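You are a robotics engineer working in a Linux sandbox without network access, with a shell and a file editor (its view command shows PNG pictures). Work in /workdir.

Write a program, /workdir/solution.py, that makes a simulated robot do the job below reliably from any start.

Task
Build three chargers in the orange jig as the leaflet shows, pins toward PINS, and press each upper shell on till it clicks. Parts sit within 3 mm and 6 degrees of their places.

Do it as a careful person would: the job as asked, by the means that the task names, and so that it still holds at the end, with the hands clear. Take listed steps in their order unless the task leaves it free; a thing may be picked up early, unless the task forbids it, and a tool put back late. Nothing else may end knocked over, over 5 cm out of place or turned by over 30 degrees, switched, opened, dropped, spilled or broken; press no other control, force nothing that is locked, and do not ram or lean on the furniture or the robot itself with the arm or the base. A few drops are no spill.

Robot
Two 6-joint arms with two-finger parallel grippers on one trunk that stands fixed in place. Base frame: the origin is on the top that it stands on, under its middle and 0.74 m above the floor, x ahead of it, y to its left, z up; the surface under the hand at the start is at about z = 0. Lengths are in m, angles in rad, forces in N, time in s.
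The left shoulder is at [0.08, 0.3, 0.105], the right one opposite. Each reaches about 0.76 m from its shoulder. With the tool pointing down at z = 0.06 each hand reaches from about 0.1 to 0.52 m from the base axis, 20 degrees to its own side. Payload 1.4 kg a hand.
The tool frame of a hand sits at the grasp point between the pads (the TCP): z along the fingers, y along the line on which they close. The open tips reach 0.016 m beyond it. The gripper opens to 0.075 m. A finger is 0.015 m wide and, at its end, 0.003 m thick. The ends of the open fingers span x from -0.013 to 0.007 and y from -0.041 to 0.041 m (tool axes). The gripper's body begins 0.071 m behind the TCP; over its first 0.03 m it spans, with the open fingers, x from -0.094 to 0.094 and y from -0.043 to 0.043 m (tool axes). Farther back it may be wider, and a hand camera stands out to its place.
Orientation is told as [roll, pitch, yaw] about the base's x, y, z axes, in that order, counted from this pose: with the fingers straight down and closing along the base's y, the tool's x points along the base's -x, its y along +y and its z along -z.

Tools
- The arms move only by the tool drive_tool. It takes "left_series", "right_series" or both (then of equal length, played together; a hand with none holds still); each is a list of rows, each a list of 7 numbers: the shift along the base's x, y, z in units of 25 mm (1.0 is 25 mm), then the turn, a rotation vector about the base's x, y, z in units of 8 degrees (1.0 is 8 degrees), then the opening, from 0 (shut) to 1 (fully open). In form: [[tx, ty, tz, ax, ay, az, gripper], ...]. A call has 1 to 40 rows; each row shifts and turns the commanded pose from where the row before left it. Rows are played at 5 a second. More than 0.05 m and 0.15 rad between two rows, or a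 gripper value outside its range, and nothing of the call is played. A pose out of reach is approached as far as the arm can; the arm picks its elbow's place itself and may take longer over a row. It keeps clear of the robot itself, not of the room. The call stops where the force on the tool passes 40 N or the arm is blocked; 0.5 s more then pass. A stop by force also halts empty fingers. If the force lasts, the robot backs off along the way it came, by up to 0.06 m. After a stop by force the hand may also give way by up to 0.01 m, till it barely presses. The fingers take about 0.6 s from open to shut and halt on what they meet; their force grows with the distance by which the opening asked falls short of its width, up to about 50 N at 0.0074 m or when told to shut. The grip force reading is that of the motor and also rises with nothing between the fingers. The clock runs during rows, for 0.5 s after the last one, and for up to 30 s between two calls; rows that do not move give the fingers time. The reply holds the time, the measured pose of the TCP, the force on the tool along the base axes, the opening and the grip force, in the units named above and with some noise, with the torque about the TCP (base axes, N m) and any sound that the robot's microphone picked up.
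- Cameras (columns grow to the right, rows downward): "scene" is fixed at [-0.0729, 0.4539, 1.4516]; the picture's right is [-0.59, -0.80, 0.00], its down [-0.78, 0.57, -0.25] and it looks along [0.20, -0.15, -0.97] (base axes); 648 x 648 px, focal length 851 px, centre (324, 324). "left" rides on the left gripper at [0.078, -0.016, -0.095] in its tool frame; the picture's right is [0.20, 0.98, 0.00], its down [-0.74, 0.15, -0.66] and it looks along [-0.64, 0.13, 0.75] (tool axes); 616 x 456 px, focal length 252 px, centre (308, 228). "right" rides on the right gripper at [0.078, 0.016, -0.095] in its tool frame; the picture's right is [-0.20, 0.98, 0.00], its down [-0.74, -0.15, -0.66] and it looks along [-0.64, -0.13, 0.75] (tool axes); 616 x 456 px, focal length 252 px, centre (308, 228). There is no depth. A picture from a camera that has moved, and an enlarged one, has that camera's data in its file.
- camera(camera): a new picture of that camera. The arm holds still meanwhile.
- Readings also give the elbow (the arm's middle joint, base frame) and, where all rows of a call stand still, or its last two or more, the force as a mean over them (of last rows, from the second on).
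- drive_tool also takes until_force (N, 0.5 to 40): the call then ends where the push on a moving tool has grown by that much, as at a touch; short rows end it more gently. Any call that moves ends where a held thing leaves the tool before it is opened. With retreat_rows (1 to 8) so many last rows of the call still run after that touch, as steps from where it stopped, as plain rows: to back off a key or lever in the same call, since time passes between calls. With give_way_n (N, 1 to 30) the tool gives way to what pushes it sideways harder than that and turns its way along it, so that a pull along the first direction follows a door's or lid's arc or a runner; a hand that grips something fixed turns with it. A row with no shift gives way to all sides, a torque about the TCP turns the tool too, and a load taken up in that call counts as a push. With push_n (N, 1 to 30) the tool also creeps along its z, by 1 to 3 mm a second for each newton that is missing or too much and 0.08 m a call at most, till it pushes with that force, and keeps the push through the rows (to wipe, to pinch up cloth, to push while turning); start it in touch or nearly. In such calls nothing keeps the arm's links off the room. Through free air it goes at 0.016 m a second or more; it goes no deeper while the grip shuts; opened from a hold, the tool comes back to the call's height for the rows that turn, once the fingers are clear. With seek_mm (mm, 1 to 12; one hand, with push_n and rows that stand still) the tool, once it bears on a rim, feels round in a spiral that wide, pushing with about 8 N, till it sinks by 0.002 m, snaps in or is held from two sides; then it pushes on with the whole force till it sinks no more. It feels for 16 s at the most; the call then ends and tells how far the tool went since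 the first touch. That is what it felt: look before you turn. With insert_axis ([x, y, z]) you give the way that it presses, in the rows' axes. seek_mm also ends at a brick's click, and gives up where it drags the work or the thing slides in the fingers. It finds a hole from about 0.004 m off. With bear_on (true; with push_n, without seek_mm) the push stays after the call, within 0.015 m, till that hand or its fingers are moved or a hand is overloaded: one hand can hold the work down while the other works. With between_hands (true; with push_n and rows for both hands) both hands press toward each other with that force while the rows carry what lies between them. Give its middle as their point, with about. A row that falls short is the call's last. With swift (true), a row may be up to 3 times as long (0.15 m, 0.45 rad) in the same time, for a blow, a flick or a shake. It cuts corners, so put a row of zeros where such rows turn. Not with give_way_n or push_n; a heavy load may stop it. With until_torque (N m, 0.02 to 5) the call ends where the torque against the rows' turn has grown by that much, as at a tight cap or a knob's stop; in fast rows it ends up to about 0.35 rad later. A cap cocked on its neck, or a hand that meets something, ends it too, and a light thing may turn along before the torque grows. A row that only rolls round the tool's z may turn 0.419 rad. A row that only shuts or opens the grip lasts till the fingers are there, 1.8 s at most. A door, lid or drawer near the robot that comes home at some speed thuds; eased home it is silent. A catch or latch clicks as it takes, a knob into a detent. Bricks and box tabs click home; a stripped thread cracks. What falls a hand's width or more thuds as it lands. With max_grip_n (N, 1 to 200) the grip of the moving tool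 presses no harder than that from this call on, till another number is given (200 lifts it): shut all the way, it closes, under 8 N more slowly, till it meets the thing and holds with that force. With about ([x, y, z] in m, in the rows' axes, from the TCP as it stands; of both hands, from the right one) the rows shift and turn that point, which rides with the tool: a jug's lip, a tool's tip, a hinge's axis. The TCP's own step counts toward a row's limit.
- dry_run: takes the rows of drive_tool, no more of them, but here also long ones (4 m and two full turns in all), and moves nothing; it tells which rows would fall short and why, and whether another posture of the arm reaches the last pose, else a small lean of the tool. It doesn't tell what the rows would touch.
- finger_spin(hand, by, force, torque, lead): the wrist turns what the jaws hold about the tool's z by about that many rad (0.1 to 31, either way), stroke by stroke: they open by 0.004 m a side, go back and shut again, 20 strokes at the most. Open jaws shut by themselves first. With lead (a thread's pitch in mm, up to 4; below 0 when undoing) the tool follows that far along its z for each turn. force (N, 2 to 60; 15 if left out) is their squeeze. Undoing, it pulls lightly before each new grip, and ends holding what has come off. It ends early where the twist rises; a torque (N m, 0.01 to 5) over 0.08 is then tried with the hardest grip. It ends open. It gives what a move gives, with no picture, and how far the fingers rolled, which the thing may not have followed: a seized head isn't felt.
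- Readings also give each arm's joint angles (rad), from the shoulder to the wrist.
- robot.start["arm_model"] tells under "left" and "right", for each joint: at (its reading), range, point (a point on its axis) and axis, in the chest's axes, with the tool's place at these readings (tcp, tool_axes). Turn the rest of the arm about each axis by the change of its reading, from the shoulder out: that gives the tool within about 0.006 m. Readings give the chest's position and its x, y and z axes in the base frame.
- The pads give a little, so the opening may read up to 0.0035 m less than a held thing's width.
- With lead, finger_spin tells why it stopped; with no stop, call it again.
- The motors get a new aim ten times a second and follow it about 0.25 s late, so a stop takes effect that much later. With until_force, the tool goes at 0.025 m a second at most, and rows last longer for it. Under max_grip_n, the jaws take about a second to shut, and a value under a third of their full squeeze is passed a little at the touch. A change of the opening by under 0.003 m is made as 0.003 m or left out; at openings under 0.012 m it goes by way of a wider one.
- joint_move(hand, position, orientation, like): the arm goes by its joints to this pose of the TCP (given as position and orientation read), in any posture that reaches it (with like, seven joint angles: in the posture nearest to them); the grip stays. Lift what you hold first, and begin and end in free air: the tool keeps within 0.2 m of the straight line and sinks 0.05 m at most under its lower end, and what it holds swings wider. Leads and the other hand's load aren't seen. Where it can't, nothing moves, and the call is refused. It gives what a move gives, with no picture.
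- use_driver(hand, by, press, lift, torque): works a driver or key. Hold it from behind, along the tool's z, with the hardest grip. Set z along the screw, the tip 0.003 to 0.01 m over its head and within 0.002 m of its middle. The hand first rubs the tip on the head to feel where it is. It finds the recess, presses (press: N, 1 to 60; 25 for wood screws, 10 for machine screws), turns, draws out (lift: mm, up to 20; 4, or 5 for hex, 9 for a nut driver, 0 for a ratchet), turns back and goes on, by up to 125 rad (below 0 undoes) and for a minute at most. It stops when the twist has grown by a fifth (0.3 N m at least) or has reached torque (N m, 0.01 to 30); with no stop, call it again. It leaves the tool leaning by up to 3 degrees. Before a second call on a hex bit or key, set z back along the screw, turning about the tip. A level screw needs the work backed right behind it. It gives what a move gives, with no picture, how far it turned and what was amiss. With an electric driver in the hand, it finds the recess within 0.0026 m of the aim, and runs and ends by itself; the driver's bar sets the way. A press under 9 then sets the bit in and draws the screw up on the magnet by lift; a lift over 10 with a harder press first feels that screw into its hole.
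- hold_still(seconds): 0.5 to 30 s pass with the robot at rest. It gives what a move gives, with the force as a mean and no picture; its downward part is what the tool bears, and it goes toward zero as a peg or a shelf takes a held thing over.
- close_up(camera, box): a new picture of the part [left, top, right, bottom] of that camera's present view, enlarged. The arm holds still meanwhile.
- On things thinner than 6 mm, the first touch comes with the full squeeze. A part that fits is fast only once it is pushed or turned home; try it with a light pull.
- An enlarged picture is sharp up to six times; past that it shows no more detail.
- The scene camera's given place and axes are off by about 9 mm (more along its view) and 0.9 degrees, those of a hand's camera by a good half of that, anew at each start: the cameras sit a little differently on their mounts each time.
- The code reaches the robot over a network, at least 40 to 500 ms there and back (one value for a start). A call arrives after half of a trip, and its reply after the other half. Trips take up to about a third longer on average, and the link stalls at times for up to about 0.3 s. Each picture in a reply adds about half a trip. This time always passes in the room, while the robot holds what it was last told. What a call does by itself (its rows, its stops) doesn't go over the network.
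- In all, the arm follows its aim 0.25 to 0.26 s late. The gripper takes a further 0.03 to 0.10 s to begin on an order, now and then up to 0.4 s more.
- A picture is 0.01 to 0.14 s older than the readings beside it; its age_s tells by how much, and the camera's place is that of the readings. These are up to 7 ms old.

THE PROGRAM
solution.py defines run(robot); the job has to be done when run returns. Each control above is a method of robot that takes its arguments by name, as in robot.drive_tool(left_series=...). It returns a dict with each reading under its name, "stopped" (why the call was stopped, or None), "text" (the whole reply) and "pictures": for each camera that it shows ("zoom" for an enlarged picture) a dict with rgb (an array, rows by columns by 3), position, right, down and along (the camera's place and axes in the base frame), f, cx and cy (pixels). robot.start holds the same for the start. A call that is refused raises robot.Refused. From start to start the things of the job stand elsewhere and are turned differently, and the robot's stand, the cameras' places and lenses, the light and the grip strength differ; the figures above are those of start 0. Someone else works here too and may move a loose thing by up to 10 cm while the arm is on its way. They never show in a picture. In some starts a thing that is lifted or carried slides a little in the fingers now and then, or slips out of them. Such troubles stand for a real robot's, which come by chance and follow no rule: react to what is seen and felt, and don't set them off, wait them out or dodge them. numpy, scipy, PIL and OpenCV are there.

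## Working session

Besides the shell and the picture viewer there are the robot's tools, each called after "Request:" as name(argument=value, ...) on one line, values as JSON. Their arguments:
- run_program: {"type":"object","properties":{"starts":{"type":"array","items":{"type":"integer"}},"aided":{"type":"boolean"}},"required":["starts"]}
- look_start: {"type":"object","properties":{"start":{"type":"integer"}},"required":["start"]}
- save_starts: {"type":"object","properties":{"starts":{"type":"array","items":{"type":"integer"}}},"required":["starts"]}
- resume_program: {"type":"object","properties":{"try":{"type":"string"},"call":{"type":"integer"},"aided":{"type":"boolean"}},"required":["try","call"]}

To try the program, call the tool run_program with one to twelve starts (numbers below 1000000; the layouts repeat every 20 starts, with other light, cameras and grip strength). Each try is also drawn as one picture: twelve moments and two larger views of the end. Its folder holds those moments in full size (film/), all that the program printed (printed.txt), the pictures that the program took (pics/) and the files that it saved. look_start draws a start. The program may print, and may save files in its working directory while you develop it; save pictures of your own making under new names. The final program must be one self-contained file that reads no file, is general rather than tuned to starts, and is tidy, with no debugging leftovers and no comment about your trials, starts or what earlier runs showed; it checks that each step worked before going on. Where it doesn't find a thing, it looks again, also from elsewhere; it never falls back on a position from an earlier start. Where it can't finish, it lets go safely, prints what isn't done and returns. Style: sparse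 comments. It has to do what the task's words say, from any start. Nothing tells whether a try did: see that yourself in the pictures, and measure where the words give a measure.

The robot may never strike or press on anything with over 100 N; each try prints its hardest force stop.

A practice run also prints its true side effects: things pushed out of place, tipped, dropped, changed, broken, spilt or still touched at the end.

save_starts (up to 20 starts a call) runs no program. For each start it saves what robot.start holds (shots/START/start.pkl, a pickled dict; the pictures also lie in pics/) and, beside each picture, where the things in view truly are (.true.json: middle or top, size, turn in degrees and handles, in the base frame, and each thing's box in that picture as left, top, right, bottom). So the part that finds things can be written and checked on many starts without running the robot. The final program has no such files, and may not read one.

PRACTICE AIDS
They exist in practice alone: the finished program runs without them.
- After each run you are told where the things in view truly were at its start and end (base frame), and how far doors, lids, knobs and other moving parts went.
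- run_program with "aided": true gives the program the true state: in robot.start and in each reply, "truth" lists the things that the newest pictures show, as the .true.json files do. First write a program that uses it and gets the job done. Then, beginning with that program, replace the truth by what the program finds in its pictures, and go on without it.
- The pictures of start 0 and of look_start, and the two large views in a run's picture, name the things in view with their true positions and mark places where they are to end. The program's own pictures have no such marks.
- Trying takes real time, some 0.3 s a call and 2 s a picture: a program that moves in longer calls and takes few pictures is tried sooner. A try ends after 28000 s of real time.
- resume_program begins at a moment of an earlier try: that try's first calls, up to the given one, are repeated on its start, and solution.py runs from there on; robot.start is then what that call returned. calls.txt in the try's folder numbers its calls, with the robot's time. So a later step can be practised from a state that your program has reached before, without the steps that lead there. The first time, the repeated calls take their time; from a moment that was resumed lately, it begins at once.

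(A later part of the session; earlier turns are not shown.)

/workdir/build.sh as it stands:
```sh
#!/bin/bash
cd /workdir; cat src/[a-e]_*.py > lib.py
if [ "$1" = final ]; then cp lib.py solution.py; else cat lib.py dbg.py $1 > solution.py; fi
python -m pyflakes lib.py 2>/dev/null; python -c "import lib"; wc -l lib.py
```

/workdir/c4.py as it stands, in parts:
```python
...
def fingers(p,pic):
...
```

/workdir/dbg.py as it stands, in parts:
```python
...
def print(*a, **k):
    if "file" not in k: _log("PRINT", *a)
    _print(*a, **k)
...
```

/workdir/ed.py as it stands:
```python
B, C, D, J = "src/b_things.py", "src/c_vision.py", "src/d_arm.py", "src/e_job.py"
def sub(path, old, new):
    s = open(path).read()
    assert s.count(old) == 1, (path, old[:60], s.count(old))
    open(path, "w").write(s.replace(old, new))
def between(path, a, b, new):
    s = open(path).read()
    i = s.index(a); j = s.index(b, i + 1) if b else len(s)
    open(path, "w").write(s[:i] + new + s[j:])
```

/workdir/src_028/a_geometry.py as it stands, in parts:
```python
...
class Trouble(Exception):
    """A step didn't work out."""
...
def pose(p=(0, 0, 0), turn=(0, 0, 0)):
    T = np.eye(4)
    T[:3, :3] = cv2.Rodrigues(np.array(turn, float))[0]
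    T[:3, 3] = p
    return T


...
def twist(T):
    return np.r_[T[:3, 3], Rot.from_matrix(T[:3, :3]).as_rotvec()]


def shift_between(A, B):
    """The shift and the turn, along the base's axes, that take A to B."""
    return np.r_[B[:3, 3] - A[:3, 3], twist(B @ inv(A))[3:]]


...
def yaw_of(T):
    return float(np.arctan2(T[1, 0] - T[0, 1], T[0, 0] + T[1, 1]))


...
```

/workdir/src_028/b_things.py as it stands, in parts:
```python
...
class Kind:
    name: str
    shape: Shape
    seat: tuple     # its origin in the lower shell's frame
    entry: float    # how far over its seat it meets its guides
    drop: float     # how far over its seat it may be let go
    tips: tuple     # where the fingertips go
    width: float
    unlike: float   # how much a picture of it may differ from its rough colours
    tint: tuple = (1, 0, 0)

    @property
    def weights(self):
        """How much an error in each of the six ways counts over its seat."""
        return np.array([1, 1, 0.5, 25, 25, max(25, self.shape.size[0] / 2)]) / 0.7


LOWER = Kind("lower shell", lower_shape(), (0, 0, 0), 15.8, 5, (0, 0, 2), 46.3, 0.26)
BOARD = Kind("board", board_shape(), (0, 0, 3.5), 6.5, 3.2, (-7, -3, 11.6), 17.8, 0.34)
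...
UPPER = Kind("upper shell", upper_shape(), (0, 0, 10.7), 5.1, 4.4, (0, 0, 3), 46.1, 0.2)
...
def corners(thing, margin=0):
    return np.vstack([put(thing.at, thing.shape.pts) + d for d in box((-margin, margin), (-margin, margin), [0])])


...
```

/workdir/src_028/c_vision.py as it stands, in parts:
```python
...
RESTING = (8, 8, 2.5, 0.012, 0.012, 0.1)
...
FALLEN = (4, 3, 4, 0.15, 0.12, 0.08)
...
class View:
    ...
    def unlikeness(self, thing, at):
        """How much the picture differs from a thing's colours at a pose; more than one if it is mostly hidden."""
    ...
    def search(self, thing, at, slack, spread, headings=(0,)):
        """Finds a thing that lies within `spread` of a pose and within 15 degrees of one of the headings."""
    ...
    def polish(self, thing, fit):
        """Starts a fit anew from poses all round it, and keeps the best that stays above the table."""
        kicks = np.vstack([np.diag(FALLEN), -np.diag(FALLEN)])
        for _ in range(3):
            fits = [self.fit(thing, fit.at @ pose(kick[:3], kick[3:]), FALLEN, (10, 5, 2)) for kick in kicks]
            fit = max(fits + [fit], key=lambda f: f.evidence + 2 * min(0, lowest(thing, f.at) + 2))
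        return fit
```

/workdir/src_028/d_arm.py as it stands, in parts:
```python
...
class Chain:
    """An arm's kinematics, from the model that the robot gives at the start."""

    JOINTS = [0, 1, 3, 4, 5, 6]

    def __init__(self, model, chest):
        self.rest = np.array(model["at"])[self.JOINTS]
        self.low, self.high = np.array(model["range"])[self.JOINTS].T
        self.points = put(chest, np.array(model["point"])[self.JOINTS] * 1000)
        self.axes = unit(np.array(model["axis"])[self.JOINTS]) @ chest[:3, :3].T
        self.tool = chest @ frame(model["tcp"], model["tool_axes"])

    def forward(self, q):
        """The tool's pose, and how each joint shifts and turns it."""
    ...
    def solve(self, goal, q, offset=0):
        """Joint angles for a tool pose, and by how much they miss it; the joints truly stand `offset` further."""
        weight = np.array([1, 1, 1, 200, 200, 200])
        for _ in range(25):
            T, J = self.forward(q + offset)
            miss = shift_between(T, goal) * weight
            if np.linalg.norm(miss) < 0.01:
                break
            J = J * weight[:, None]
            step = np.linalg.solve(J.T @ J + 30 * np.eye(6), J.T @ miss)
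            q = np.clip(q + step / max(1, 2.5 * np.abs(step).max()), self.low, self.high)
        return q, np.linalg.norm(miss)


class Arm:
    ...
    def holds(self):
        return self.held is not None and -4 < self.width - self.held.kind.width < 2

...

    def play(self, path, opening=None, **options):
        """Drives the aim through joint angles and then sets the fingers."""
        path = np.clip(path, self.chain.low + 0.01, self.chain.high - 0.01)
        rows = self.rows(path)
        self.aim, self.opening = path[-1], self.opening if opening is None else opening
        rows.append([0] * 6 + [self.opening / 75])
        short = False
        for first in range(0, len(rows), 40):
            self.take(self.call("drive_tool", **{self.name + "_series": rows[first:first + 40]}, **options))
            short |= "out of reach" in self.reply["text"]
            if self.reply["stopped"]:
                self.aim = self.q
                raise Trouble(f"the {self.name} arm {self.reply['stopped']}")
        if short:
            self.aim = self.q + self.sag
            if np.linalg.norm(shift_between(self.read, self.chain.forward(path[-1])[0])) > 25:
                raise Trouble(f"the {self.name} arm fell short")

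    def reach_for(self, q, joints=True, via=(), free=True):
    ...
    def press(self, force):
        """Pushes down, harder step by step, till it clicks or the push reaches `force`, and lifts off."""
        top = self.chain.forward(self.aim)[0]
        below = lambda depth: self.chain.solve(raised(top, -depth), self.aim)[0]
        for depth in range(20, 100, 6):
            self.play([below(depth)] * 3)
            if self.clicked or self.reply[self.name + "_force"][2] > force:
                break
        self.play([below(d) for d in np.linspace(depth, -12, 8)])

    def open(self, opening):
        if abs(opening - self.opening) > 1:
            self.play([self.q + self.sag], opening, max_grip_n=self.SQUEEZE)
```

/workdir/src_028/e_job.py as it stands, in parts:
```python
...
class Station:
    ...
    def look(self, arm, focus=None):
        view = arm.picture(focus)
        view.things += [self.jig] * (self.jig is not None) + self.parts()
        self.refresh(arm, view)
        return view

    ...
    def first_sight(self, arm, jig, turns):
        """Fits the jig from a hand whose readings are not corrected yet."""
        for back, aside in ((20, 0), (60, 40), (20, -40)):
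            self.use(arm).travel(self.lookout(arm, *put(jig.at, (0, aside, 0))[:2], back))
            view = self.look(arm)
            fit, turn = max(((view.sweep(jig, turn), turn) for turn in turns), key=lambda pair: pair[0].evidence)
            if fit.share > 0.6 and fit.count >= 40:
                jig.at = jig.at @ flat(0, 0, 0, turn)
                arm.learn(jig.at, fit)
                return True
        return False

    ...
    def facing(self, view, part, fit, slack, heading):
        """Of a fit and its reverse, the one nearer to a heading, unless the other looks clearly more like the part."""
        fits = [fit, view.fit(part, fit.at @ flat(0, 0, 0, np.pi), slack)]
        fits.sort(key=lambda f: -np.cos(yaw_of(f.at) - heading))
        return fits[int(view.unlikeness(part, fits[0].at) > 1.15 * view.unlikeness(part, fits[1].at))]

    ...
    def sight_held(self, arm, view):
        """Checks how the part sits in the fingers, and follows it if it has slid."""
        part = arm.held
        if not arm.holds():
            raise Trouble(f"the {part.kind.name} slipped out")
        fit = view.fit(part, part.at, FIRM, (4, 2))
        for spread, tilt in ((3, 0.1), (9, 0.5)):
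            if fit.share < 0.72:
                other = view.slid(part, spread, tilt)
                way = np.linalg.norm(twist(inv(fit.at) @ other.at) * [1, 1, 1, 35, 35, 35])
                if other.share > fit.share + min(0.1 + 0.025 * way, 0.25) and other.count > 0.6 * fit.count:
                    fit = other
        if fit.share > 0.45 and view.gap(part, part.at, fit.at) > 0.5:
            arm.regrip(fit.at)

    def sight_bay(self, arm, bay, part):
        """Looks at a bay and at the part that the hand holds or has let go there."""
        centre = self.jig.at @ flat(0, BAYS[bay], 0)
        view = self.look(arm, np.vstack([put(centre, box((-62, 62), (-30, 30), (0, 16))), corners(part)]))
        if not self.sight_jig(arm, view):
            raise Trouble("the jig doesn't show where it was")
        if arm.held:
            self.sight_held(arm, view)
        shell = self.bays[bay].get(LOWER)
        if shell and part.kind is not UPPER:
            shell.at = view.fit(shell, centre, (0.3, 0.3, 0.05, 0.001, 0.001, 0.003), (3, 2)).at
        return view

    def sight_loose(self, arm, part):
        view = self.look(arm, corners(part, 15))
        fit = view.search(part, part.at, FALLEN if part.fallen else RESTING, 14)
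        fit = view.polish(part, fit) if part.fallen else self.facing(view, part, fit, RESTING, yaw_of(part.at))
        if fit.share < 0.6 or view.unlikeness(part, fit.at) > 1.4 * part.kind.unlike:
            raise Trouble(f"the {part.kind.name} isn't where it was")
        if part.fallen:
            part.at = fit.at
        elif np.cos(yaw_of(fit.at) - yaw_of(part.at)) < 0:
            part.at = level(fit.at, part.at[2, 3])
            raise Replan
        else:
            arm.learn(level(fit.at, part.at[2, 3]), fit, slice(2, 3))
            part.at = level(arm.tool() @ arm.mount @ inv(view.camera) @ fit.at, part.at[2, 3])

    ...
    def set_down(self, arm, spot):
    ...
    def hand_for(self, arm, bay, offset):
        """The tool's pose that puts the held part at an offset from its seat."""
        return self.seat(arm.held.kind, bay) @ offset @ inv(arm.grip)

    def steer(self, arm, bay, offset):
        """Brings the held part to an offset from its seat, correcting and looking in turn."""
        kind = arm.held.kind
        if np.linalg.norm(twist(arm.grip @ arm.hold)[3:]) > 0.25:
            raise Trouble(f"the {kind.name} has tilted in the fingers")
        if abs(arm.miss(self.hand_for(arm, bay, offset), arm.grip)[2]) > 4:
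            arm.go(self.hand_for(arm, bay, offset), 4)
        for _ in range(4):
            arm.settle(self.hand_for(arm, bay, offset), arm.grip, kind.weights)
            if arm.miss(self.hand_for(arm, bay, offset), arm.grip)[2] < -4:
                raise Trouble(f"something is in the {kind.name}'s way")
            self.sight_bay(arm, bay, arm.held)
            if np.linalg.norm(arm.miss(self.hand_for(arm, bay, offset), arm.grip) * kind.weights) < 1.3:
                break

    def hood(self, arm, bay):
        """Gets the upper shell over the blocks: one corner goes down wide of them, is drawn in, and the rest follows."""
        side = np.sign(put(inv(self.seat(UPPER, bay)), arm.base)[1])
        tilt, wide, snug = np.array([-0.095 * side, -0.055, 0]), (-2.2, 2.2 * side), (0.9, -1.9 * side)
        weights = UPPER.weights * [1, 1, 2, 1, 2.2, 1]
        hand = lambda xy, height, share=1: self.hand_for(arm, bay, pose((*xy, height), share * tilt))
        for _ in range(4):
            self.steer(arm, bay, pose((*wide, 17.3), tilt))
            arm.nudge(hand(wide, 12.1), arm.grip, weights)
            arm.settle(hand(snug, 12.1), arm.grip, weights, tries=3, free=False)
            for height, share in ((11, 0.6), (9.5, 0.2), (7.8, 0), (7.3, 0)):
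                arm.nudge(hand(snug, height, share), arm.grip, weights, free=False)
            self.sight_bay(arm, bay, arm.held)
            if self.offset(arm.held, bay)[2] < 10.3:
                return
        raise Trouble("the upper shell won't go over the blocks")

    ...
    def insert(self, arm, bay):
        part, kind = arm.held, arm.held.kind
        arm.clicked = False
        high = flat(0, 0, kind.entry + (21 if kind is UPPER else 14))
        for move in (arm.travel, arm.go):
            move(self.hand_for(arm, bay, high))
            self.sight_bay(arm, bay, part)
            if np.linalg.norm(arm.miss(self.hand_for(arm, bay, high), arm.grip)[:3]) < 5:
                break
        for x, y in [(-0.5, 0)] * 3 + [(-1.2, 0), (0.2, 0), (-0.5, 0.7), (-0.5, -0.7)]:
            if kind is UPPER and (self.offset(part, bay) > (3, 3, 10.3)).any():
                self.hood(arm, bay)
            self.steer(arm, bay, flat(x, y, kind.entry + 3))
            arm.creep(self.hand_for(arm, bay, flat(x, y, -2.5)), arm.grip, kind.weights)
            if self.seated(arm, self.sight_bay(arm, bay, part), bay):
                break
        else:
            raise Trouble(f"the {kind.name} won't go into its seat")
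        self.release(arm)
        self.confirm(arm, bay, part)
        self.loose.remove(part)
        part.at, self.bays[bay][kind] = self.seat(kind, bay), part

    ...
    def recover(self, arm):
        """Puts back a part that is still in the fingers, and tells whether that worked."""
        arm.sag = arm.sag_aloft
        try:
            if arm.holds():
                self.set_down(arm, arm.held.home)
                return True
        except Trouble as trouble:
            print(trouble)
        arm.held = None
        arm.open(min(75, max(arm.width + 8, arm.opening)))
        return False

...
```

```bash
cd /workdir && sed -n "900,935p" runs/028_start80/log.txt | cut -c1-200
```

```text
 418   1157     best #418 heat shield 1.00/36 at [453.55   2.71   6.23] d 1.4 -0.9 -1.6 8 15 -3138
 418   1157     fit #418 heat shield 1.00/36 at [453.61   2.71   6.18] d 1.5 -0.9 -1.6 11 -7 4
 418   1157       unlike #418 heat shield 0.17 yaw 0.08
 418   1157       unlike #418 heat shield 0.17 yaw -3.06
 418   1157       unlike #418 heat shield 0.17 yaw 0.08
 418   1157 SPOT [('upp', 289, -165, 4), ('upp', 279, -13, 4), ('upp', 284, -89, 4), ('hea', 457, -159, 4), ('hea', 453, -83, 4), ('hea', 454, 3, 4)]
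 421   1159 PICK left heat shield[453.61   2.71   4.  ] 
 422   1161    l open 56 -> 56.2 0.1
 423   1165    l move14 111111 at [449.3   2.1  48.6] miss 1.6 0.4 4.1 -3 -12 5 | dq [-1. -9. -0. -2.  5.  3.] sag [-4. -5.  3. -3.  3. -8.] F [7.0, -5.0, 0.7] w 56.2
 424   1166     best #424 heat shield 1.00/90 at [456.42  -1.33   4.53] d 2.5 -4.3 0.5 -7 -24 -12
 424   1166     fit #424 heat shield 1.00/90 at [456.5   -1.34   4.49] d 2.5 -4.3 0.5 -41 13 3128
 424   1166       unlike #424 heat shield 0.07 yaw 0.07
 424   1166       unlike #424 heat shield 0.07 yaw -3.07
 424   1166       unlike #424 heat shield 0.07 yaw 0.07
 425   1168    l move5 111111 at [454.9  -1.1  30.1] miss -1.4 -0.3 -2.1 5 3 -2 | dq [ 3.  2.  4. -1.  2.  0.] sag [-3. -4.  4. -4.  3. -8.] F [0.3, 0.0, 1.3] w 56.2
 426   1169    l move0 001110 at [454.1  -1.3  30.5] miss -0.5 0.0 -2.4 -0 -0 -1 | dq [  0.  -2.  14. -12.  -0.  -0.] sag [-3. -4.  9. -8.  3. -8.] F [-4.9, 3.3, -0.7] w 56.2
 427   1170    l move0 001100 at [454.9  -1.2  30.7] miss -1.1 0.2 -2.7 3 5 -2 | dq [ 1.  2.  6. -3. -1. -1.] sag [-3. -4. 11. -9.  3. -8.] F [-0.4, 0.9, 1.2] w 56.2
 428   1172    l move0 001111 at [454.6  -2.   30.4] miss -0.9 0.9 -2.3 2 4 2 | dq [-0. -1. 11. -5.  0.  1.] sag [ -3.  -4.  15. -11.   3.  -7.] F [0.9, -1.6, 1.7] w 56.2
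 429   1173    l move0 001001 at [452.2  -0.4  26.4] miss 0.7 -0.7 1.9 -3 -2 -1 | dq [-0.  0. -8.  4. -2. -1.] sag [ -3.  -4.  12. -11.   3.  -8.] F [1.3, -1.3, 1.3] w 56.2
 430   1174    l move0 001001 at [456.6  -3.4  31.7] miss -2.8 2.2 -3.8 8 12 1 | dq [-0. -1. 15. -1. -1.  1.] sag [ -3.  -4.  17. -11.   3.  -7.] F [6.9, -4.9, 2.4] w 56.2
 430   1174 PRINT the fingers didn't get down beside the heat shield; trying again
 430   1174 RECOVER left
 431   1175    l open 64.2 -> 64.2 0.1
 431   1175 STOCK heat shield heat shield[456.26  -1.21   4.  ]
 433   1187    l move45 111111 at [175.8 441.4 135.3] miss 2.6 0.6 -0.3 -3 -3 -1 | dq [ 5.  8. -6. -2. -4.  4.] sag [-3. -2.  1. -4.  1. -6.] F [1.9, 2.7, 1.8] w 64.2
 434   1195    r move28 111111 at [346.1 -82.4 134.8] miss 1.3 -0.9 0.2 -5 -5 1 | dq [-1.  1. -3.  1.  7. -2.] sag [-3.  4. -6.  5. -2. -3.] F [-6.5, -5.9, -4.3] w 39.2
 435   1198     best #435 heat shield 1.00/24 at [444.78  -7.89   4.99] d -6.6 -4.4 1.0 30 -19 -3078
 436   1201     best #436 heat shield 1.00/35 at [447.21  -6.93   2.49] d -2.4 -0.8 -2.5 17 5 -1
 436   1201     fit #436 heat shield 1.00/35 at [447.13  -7.06   2.61] d -2.4 -0.7 -2.4 10 -33 3138
 436   1201       unlike #436 heat shield 0.15 yaw 0.06
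 436   1201       unlike #436 heat shield 0.15 yaw -3.08
 436   1201       unlike #436 heat shield 0.15 yaw 0.06
 436   1201 SPOT [('upp', 289, -165, 4), ('upp', 279, -13, 4), ('upp', 284, -89, 4), ('hea', 457, -159, 4), ('hea', 453, -83, 4), ('hea', 447, -7, 4)]
 436   1201 PICK left heat shield[447.13  -7.06   4.  ] 
 437   1210    r move28 111111 at [ 177.1 -443.1  135.4] miss 1.2 1.0 -0.4 9 -7 -3 | dq [ -2.   2.   1.  -0. -12.   2.] sag [-3.  5. -6.  5. -6. -2.] F [2.1, -1.5, 0.3] w 39.2
 438   1211    l open 56 -> 55.9 0.1
```

```bash
cd /workdir && cat > tmp/e41.py <<'EOF'
from ed import *
sub(J, "if fit.share > 0.6 and fit.count >= 40:", "if fit.share > 0.75 and fit.count >= 40:")
sub(J, """                if other.share > fit.share + min(0.1 + 0.025 * way, 0.25) and other.count > 0.6 * fit.count:
                    fit = other
""", """                if other.share > fit.share + min(0.1 + 0.025 * way, 0.25) and other.found > 1.1 * fit.found:
                    fit = other
""")
sub(C, """    @property
    def evidence(self):
""", """    @property
    def found(self):
        return self.share * self.count

    @property
    def evidence(self):
""")
sub(J, """        kind = arm.held.kind
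        if np.linalg.norm(twist(arm.grip @ arm.hold)[3:]) > 0.25:
            raise Trouble(f"the {kind.name} has tilted in the fingers")
""", """        kind = arm.held.kind
""")
sub(J, """            self.sight_held(arm, view)
        shell =""", """            self.sight_held(arm, view)
            if np.linalg.norm(twist(arm.grip @ arm.hold)[3:]) > 0.25:
                raise Trouble(f"the {part.kind.name} has tilted in the fingers")
        shell =""")
sub(D, '''    def play(self, path, opening=None, **options):
        """Drives the aim through joint angles and then sets the fingers."""
''', '''    def play(self, path, opening=None, lag=40, **options):
        """Drives the aim through joint angles and then sets the fingers; the hand may end `lag` off its aim."""
''')
sub(D, """        if short:
            self.aim = self.q + self.sag
            if np.linalg.norm(shift_between(self.read, self.chain.forward(path[-1])[0])) > 25:
                raise Trouble(f"the {self.name} arm fell short")
""", """        off = np.linalg.norm(shift_between(self.read, self.chain.forward(self.aim)[0]) * Chain.WEIGHTS)
        if short or off > lag:
            self.aim = self.q + self.sag
        if off > lag:
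            raise Trouble(f"the {self.name} arm fell short")
""")
sub(D, """    JOINTS = [0, 1, 3, 4, 5, 6]
""", """    JOINTS = [0, 1, 3, 4, 5, 6]
    WEIGHTS = np.array([1, 1, 1, 200, 200, 200])
""")
sub(D, """        weight = np.array([1, 1, 1, 200, 200, 200])
""", "")
sub(D, "miss = shift_between(T, goal) * weight\n", "miss = shift_between(T, goal) * self.WEIGHTS\n")
sub(D, "J = J * weight[:, None]\n", "J = J * self.WEIGHTS[:, None]\n")
sub(D, "self.play([below(depth)] * 3)", "self.play([below(depth)] * 3, lag=150)")
sub(J, """        arm.sag = arm.sag_aloft
        try:
            if arm.holds():
                self.set_down(arm, arm.held.home)
                return True
        except Trouble as trouble:
            print(trouble)
""", """        arm.sag = arm.sag_aloft
        for _ in range(3):
            try:
                if arm.holds():
                    self.set_down(arm, arm.held.home)
                    return True
            except Trouble as trouble:
                print(trouble)
""")
between(J, "    def sight_loose(", "        if part.fallen:\n            part.at = fit.at", '''    def sight_loose(self, arm, part):
        for spread in (14, 32):
            view = self.look(arm, corners(part, spread))
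            fit = view.search(part, part.at, FALLEN if part.fallen else RESTING, spread)
            fit = view.polish(part, fit) if part.fallen else self.facing(view, part, fit, RESTING, yaw_of(part.at))
            if fit.share >= 0.6 and view.unlikeness(part, fit.at) < 1.4 * part.kind.unlike:
                break
        else:
            raise Trouble(f"the {part.kind.name} isn't where it was")
''')
between(J, "        tilt, wide, snug =", "            self.steer(arm, bay, pose((*wide", '''        tilt, wide = np.array([-0.095 * side, -0.055, 0]), (-2.2, 2.2 * side)
        weights = UPPER.weights * [1, 1, 2, 1, 2.2, 1]
        hand = lambda xy, height, share=1: self.hand_for(arm, bay, pose((*xy, height), share * tilt))
        for snug in np.array([(0.5, 1.7), (0.5, 1.7), (0, 1.2), (1, 1.2), (0, 1.9), (1, 1.9)]) * [1, -side]:
''')
sub(J, "[(-0.5, 0)] * 3 + [(-1.2, 0), (0.2, 0), (-0.5, 0.7), (-0.5, -0.7)]", "[(-0.5, 0)] * 2 + [(-1.3, 0), (-0.5, 0), (-1.8, 0), (0.2, 0), (-0.8, 0.7), (-0.8, -0.7)]")
EOF
PYTHONPATH=. python tmp/e41.py && ./build.sh && cat > tmp/lag.py <<'EOF'
import re,glob,sys,numpy as np
v=[]
for f in glob.glob('runs/02[78]_start*/log.txt'):
    for l in open(f):
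        m=re.search(r' move\d+ \d+ .*miss (\S+) (\S+) (\S+) (\S+) (\S+) (\S+)',l)
        if m:
            x=np.array([float(a) for a in m.groups()]); v.append((np.linalg.norm(x*[1,1,1,.2,.2,.2]),f,l[:150]))
v.sort(key=lambda e:-e[0])
for e in v[:12]: print(round(e[0],1),e[1][5:16],e[2].rstrip())
print(len(v))
EOF
python tmp/lag.py
```

```text
1393 lib.py
69.7 028_start82  442   1354    l move0 110101 OFF -0.3 1.0 19.2 -3 325 3 miss -7.9 -1.2 -9.7 3 -343 -3 F [-0.5, 0.4, -0.9]
69.6 028_start82  439   1336    l move18 111111 OFF 2.7 1.3 4.2 -3 340 13 miss -11.0 -1.5 -9.6 0 -340 -12 F [1.0, -1.2, 2.5]
69.2 028_start82  438   1326    l move18 111111 OFF 1.8 1.7 6.0 7 340 10 miss -10.1 -1.7 -8.6 -9 -339 -9 F [2.7, -0.5, 0.1]
69.1 028_start82  440   1348    l move18 111111 OFF 4.3 1.1 4.4 2 334 9 miss -12.4 -1.2 -12.5 -5 -334 -8 F [1.6, 0.6, 3.8]
69.0 028_start82  443   1363    l move17 111111 OFF 4.6 3.2 20.8 8 335 11 miss -12.7 -3.1 -11.0 -10 -334 -10 F [3.2, -0.3, 1.3]
68.4 028_start82  437   1317    l move26 111111 OFF 1.9 1.7 8.7 6 336 12 miss -10.1 -1.7 -8.5 -9 -335 -11 F [1.7, -0.8, 1.9]
66.8 028_start82  444   1373    l move18 111111 OFF 5.0 3.5 20.1 5 324 12 miss -12.8 -3.5 -10.3 -7 -323 -11 F [3.4, -1.3, 1.7]
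66.7 028_start82  445   1383    l move17 111111 OFF 4.7 4.3 19.7 2 323 7 miss -12.5 -4.3 -9.9 -4 -323 -6 F [2.3, -0.3, 0.6]
63.6 028_start82  446   1392    l move17 111111 OFF 5.8 4.8 19.9 -2 306 1 miss -13.2 -4.9 -10.1 0 -306 -1 F [2.9, -1.5, 0.8]
62.9 028_start82  447   1402    l move17 111111 OFF 6.1 5.3 19.7 -5 302 5 miss -13.4 -5.4 -9.9 3 -302 -5 F [3.8, -0.1, 1.8]
12.9 028_start77   53    174    l move13 111111 at [-58.4 767.4 159.1] miss -2.7 4.9 8.3 39 11 4 | dq [ -2. -42.  55. -54.   2.   1.] sag [ 0. -9.  7.  5. -0.  1.] F [
12.3 027_start60  408    676    l move5 111111 OFF 8.5 1.1 16.4 15 -35 0 miss -7.7 -0.6 -5.8 -14 35 -1 F [2.5, -0.9, 6.0]
10440
```

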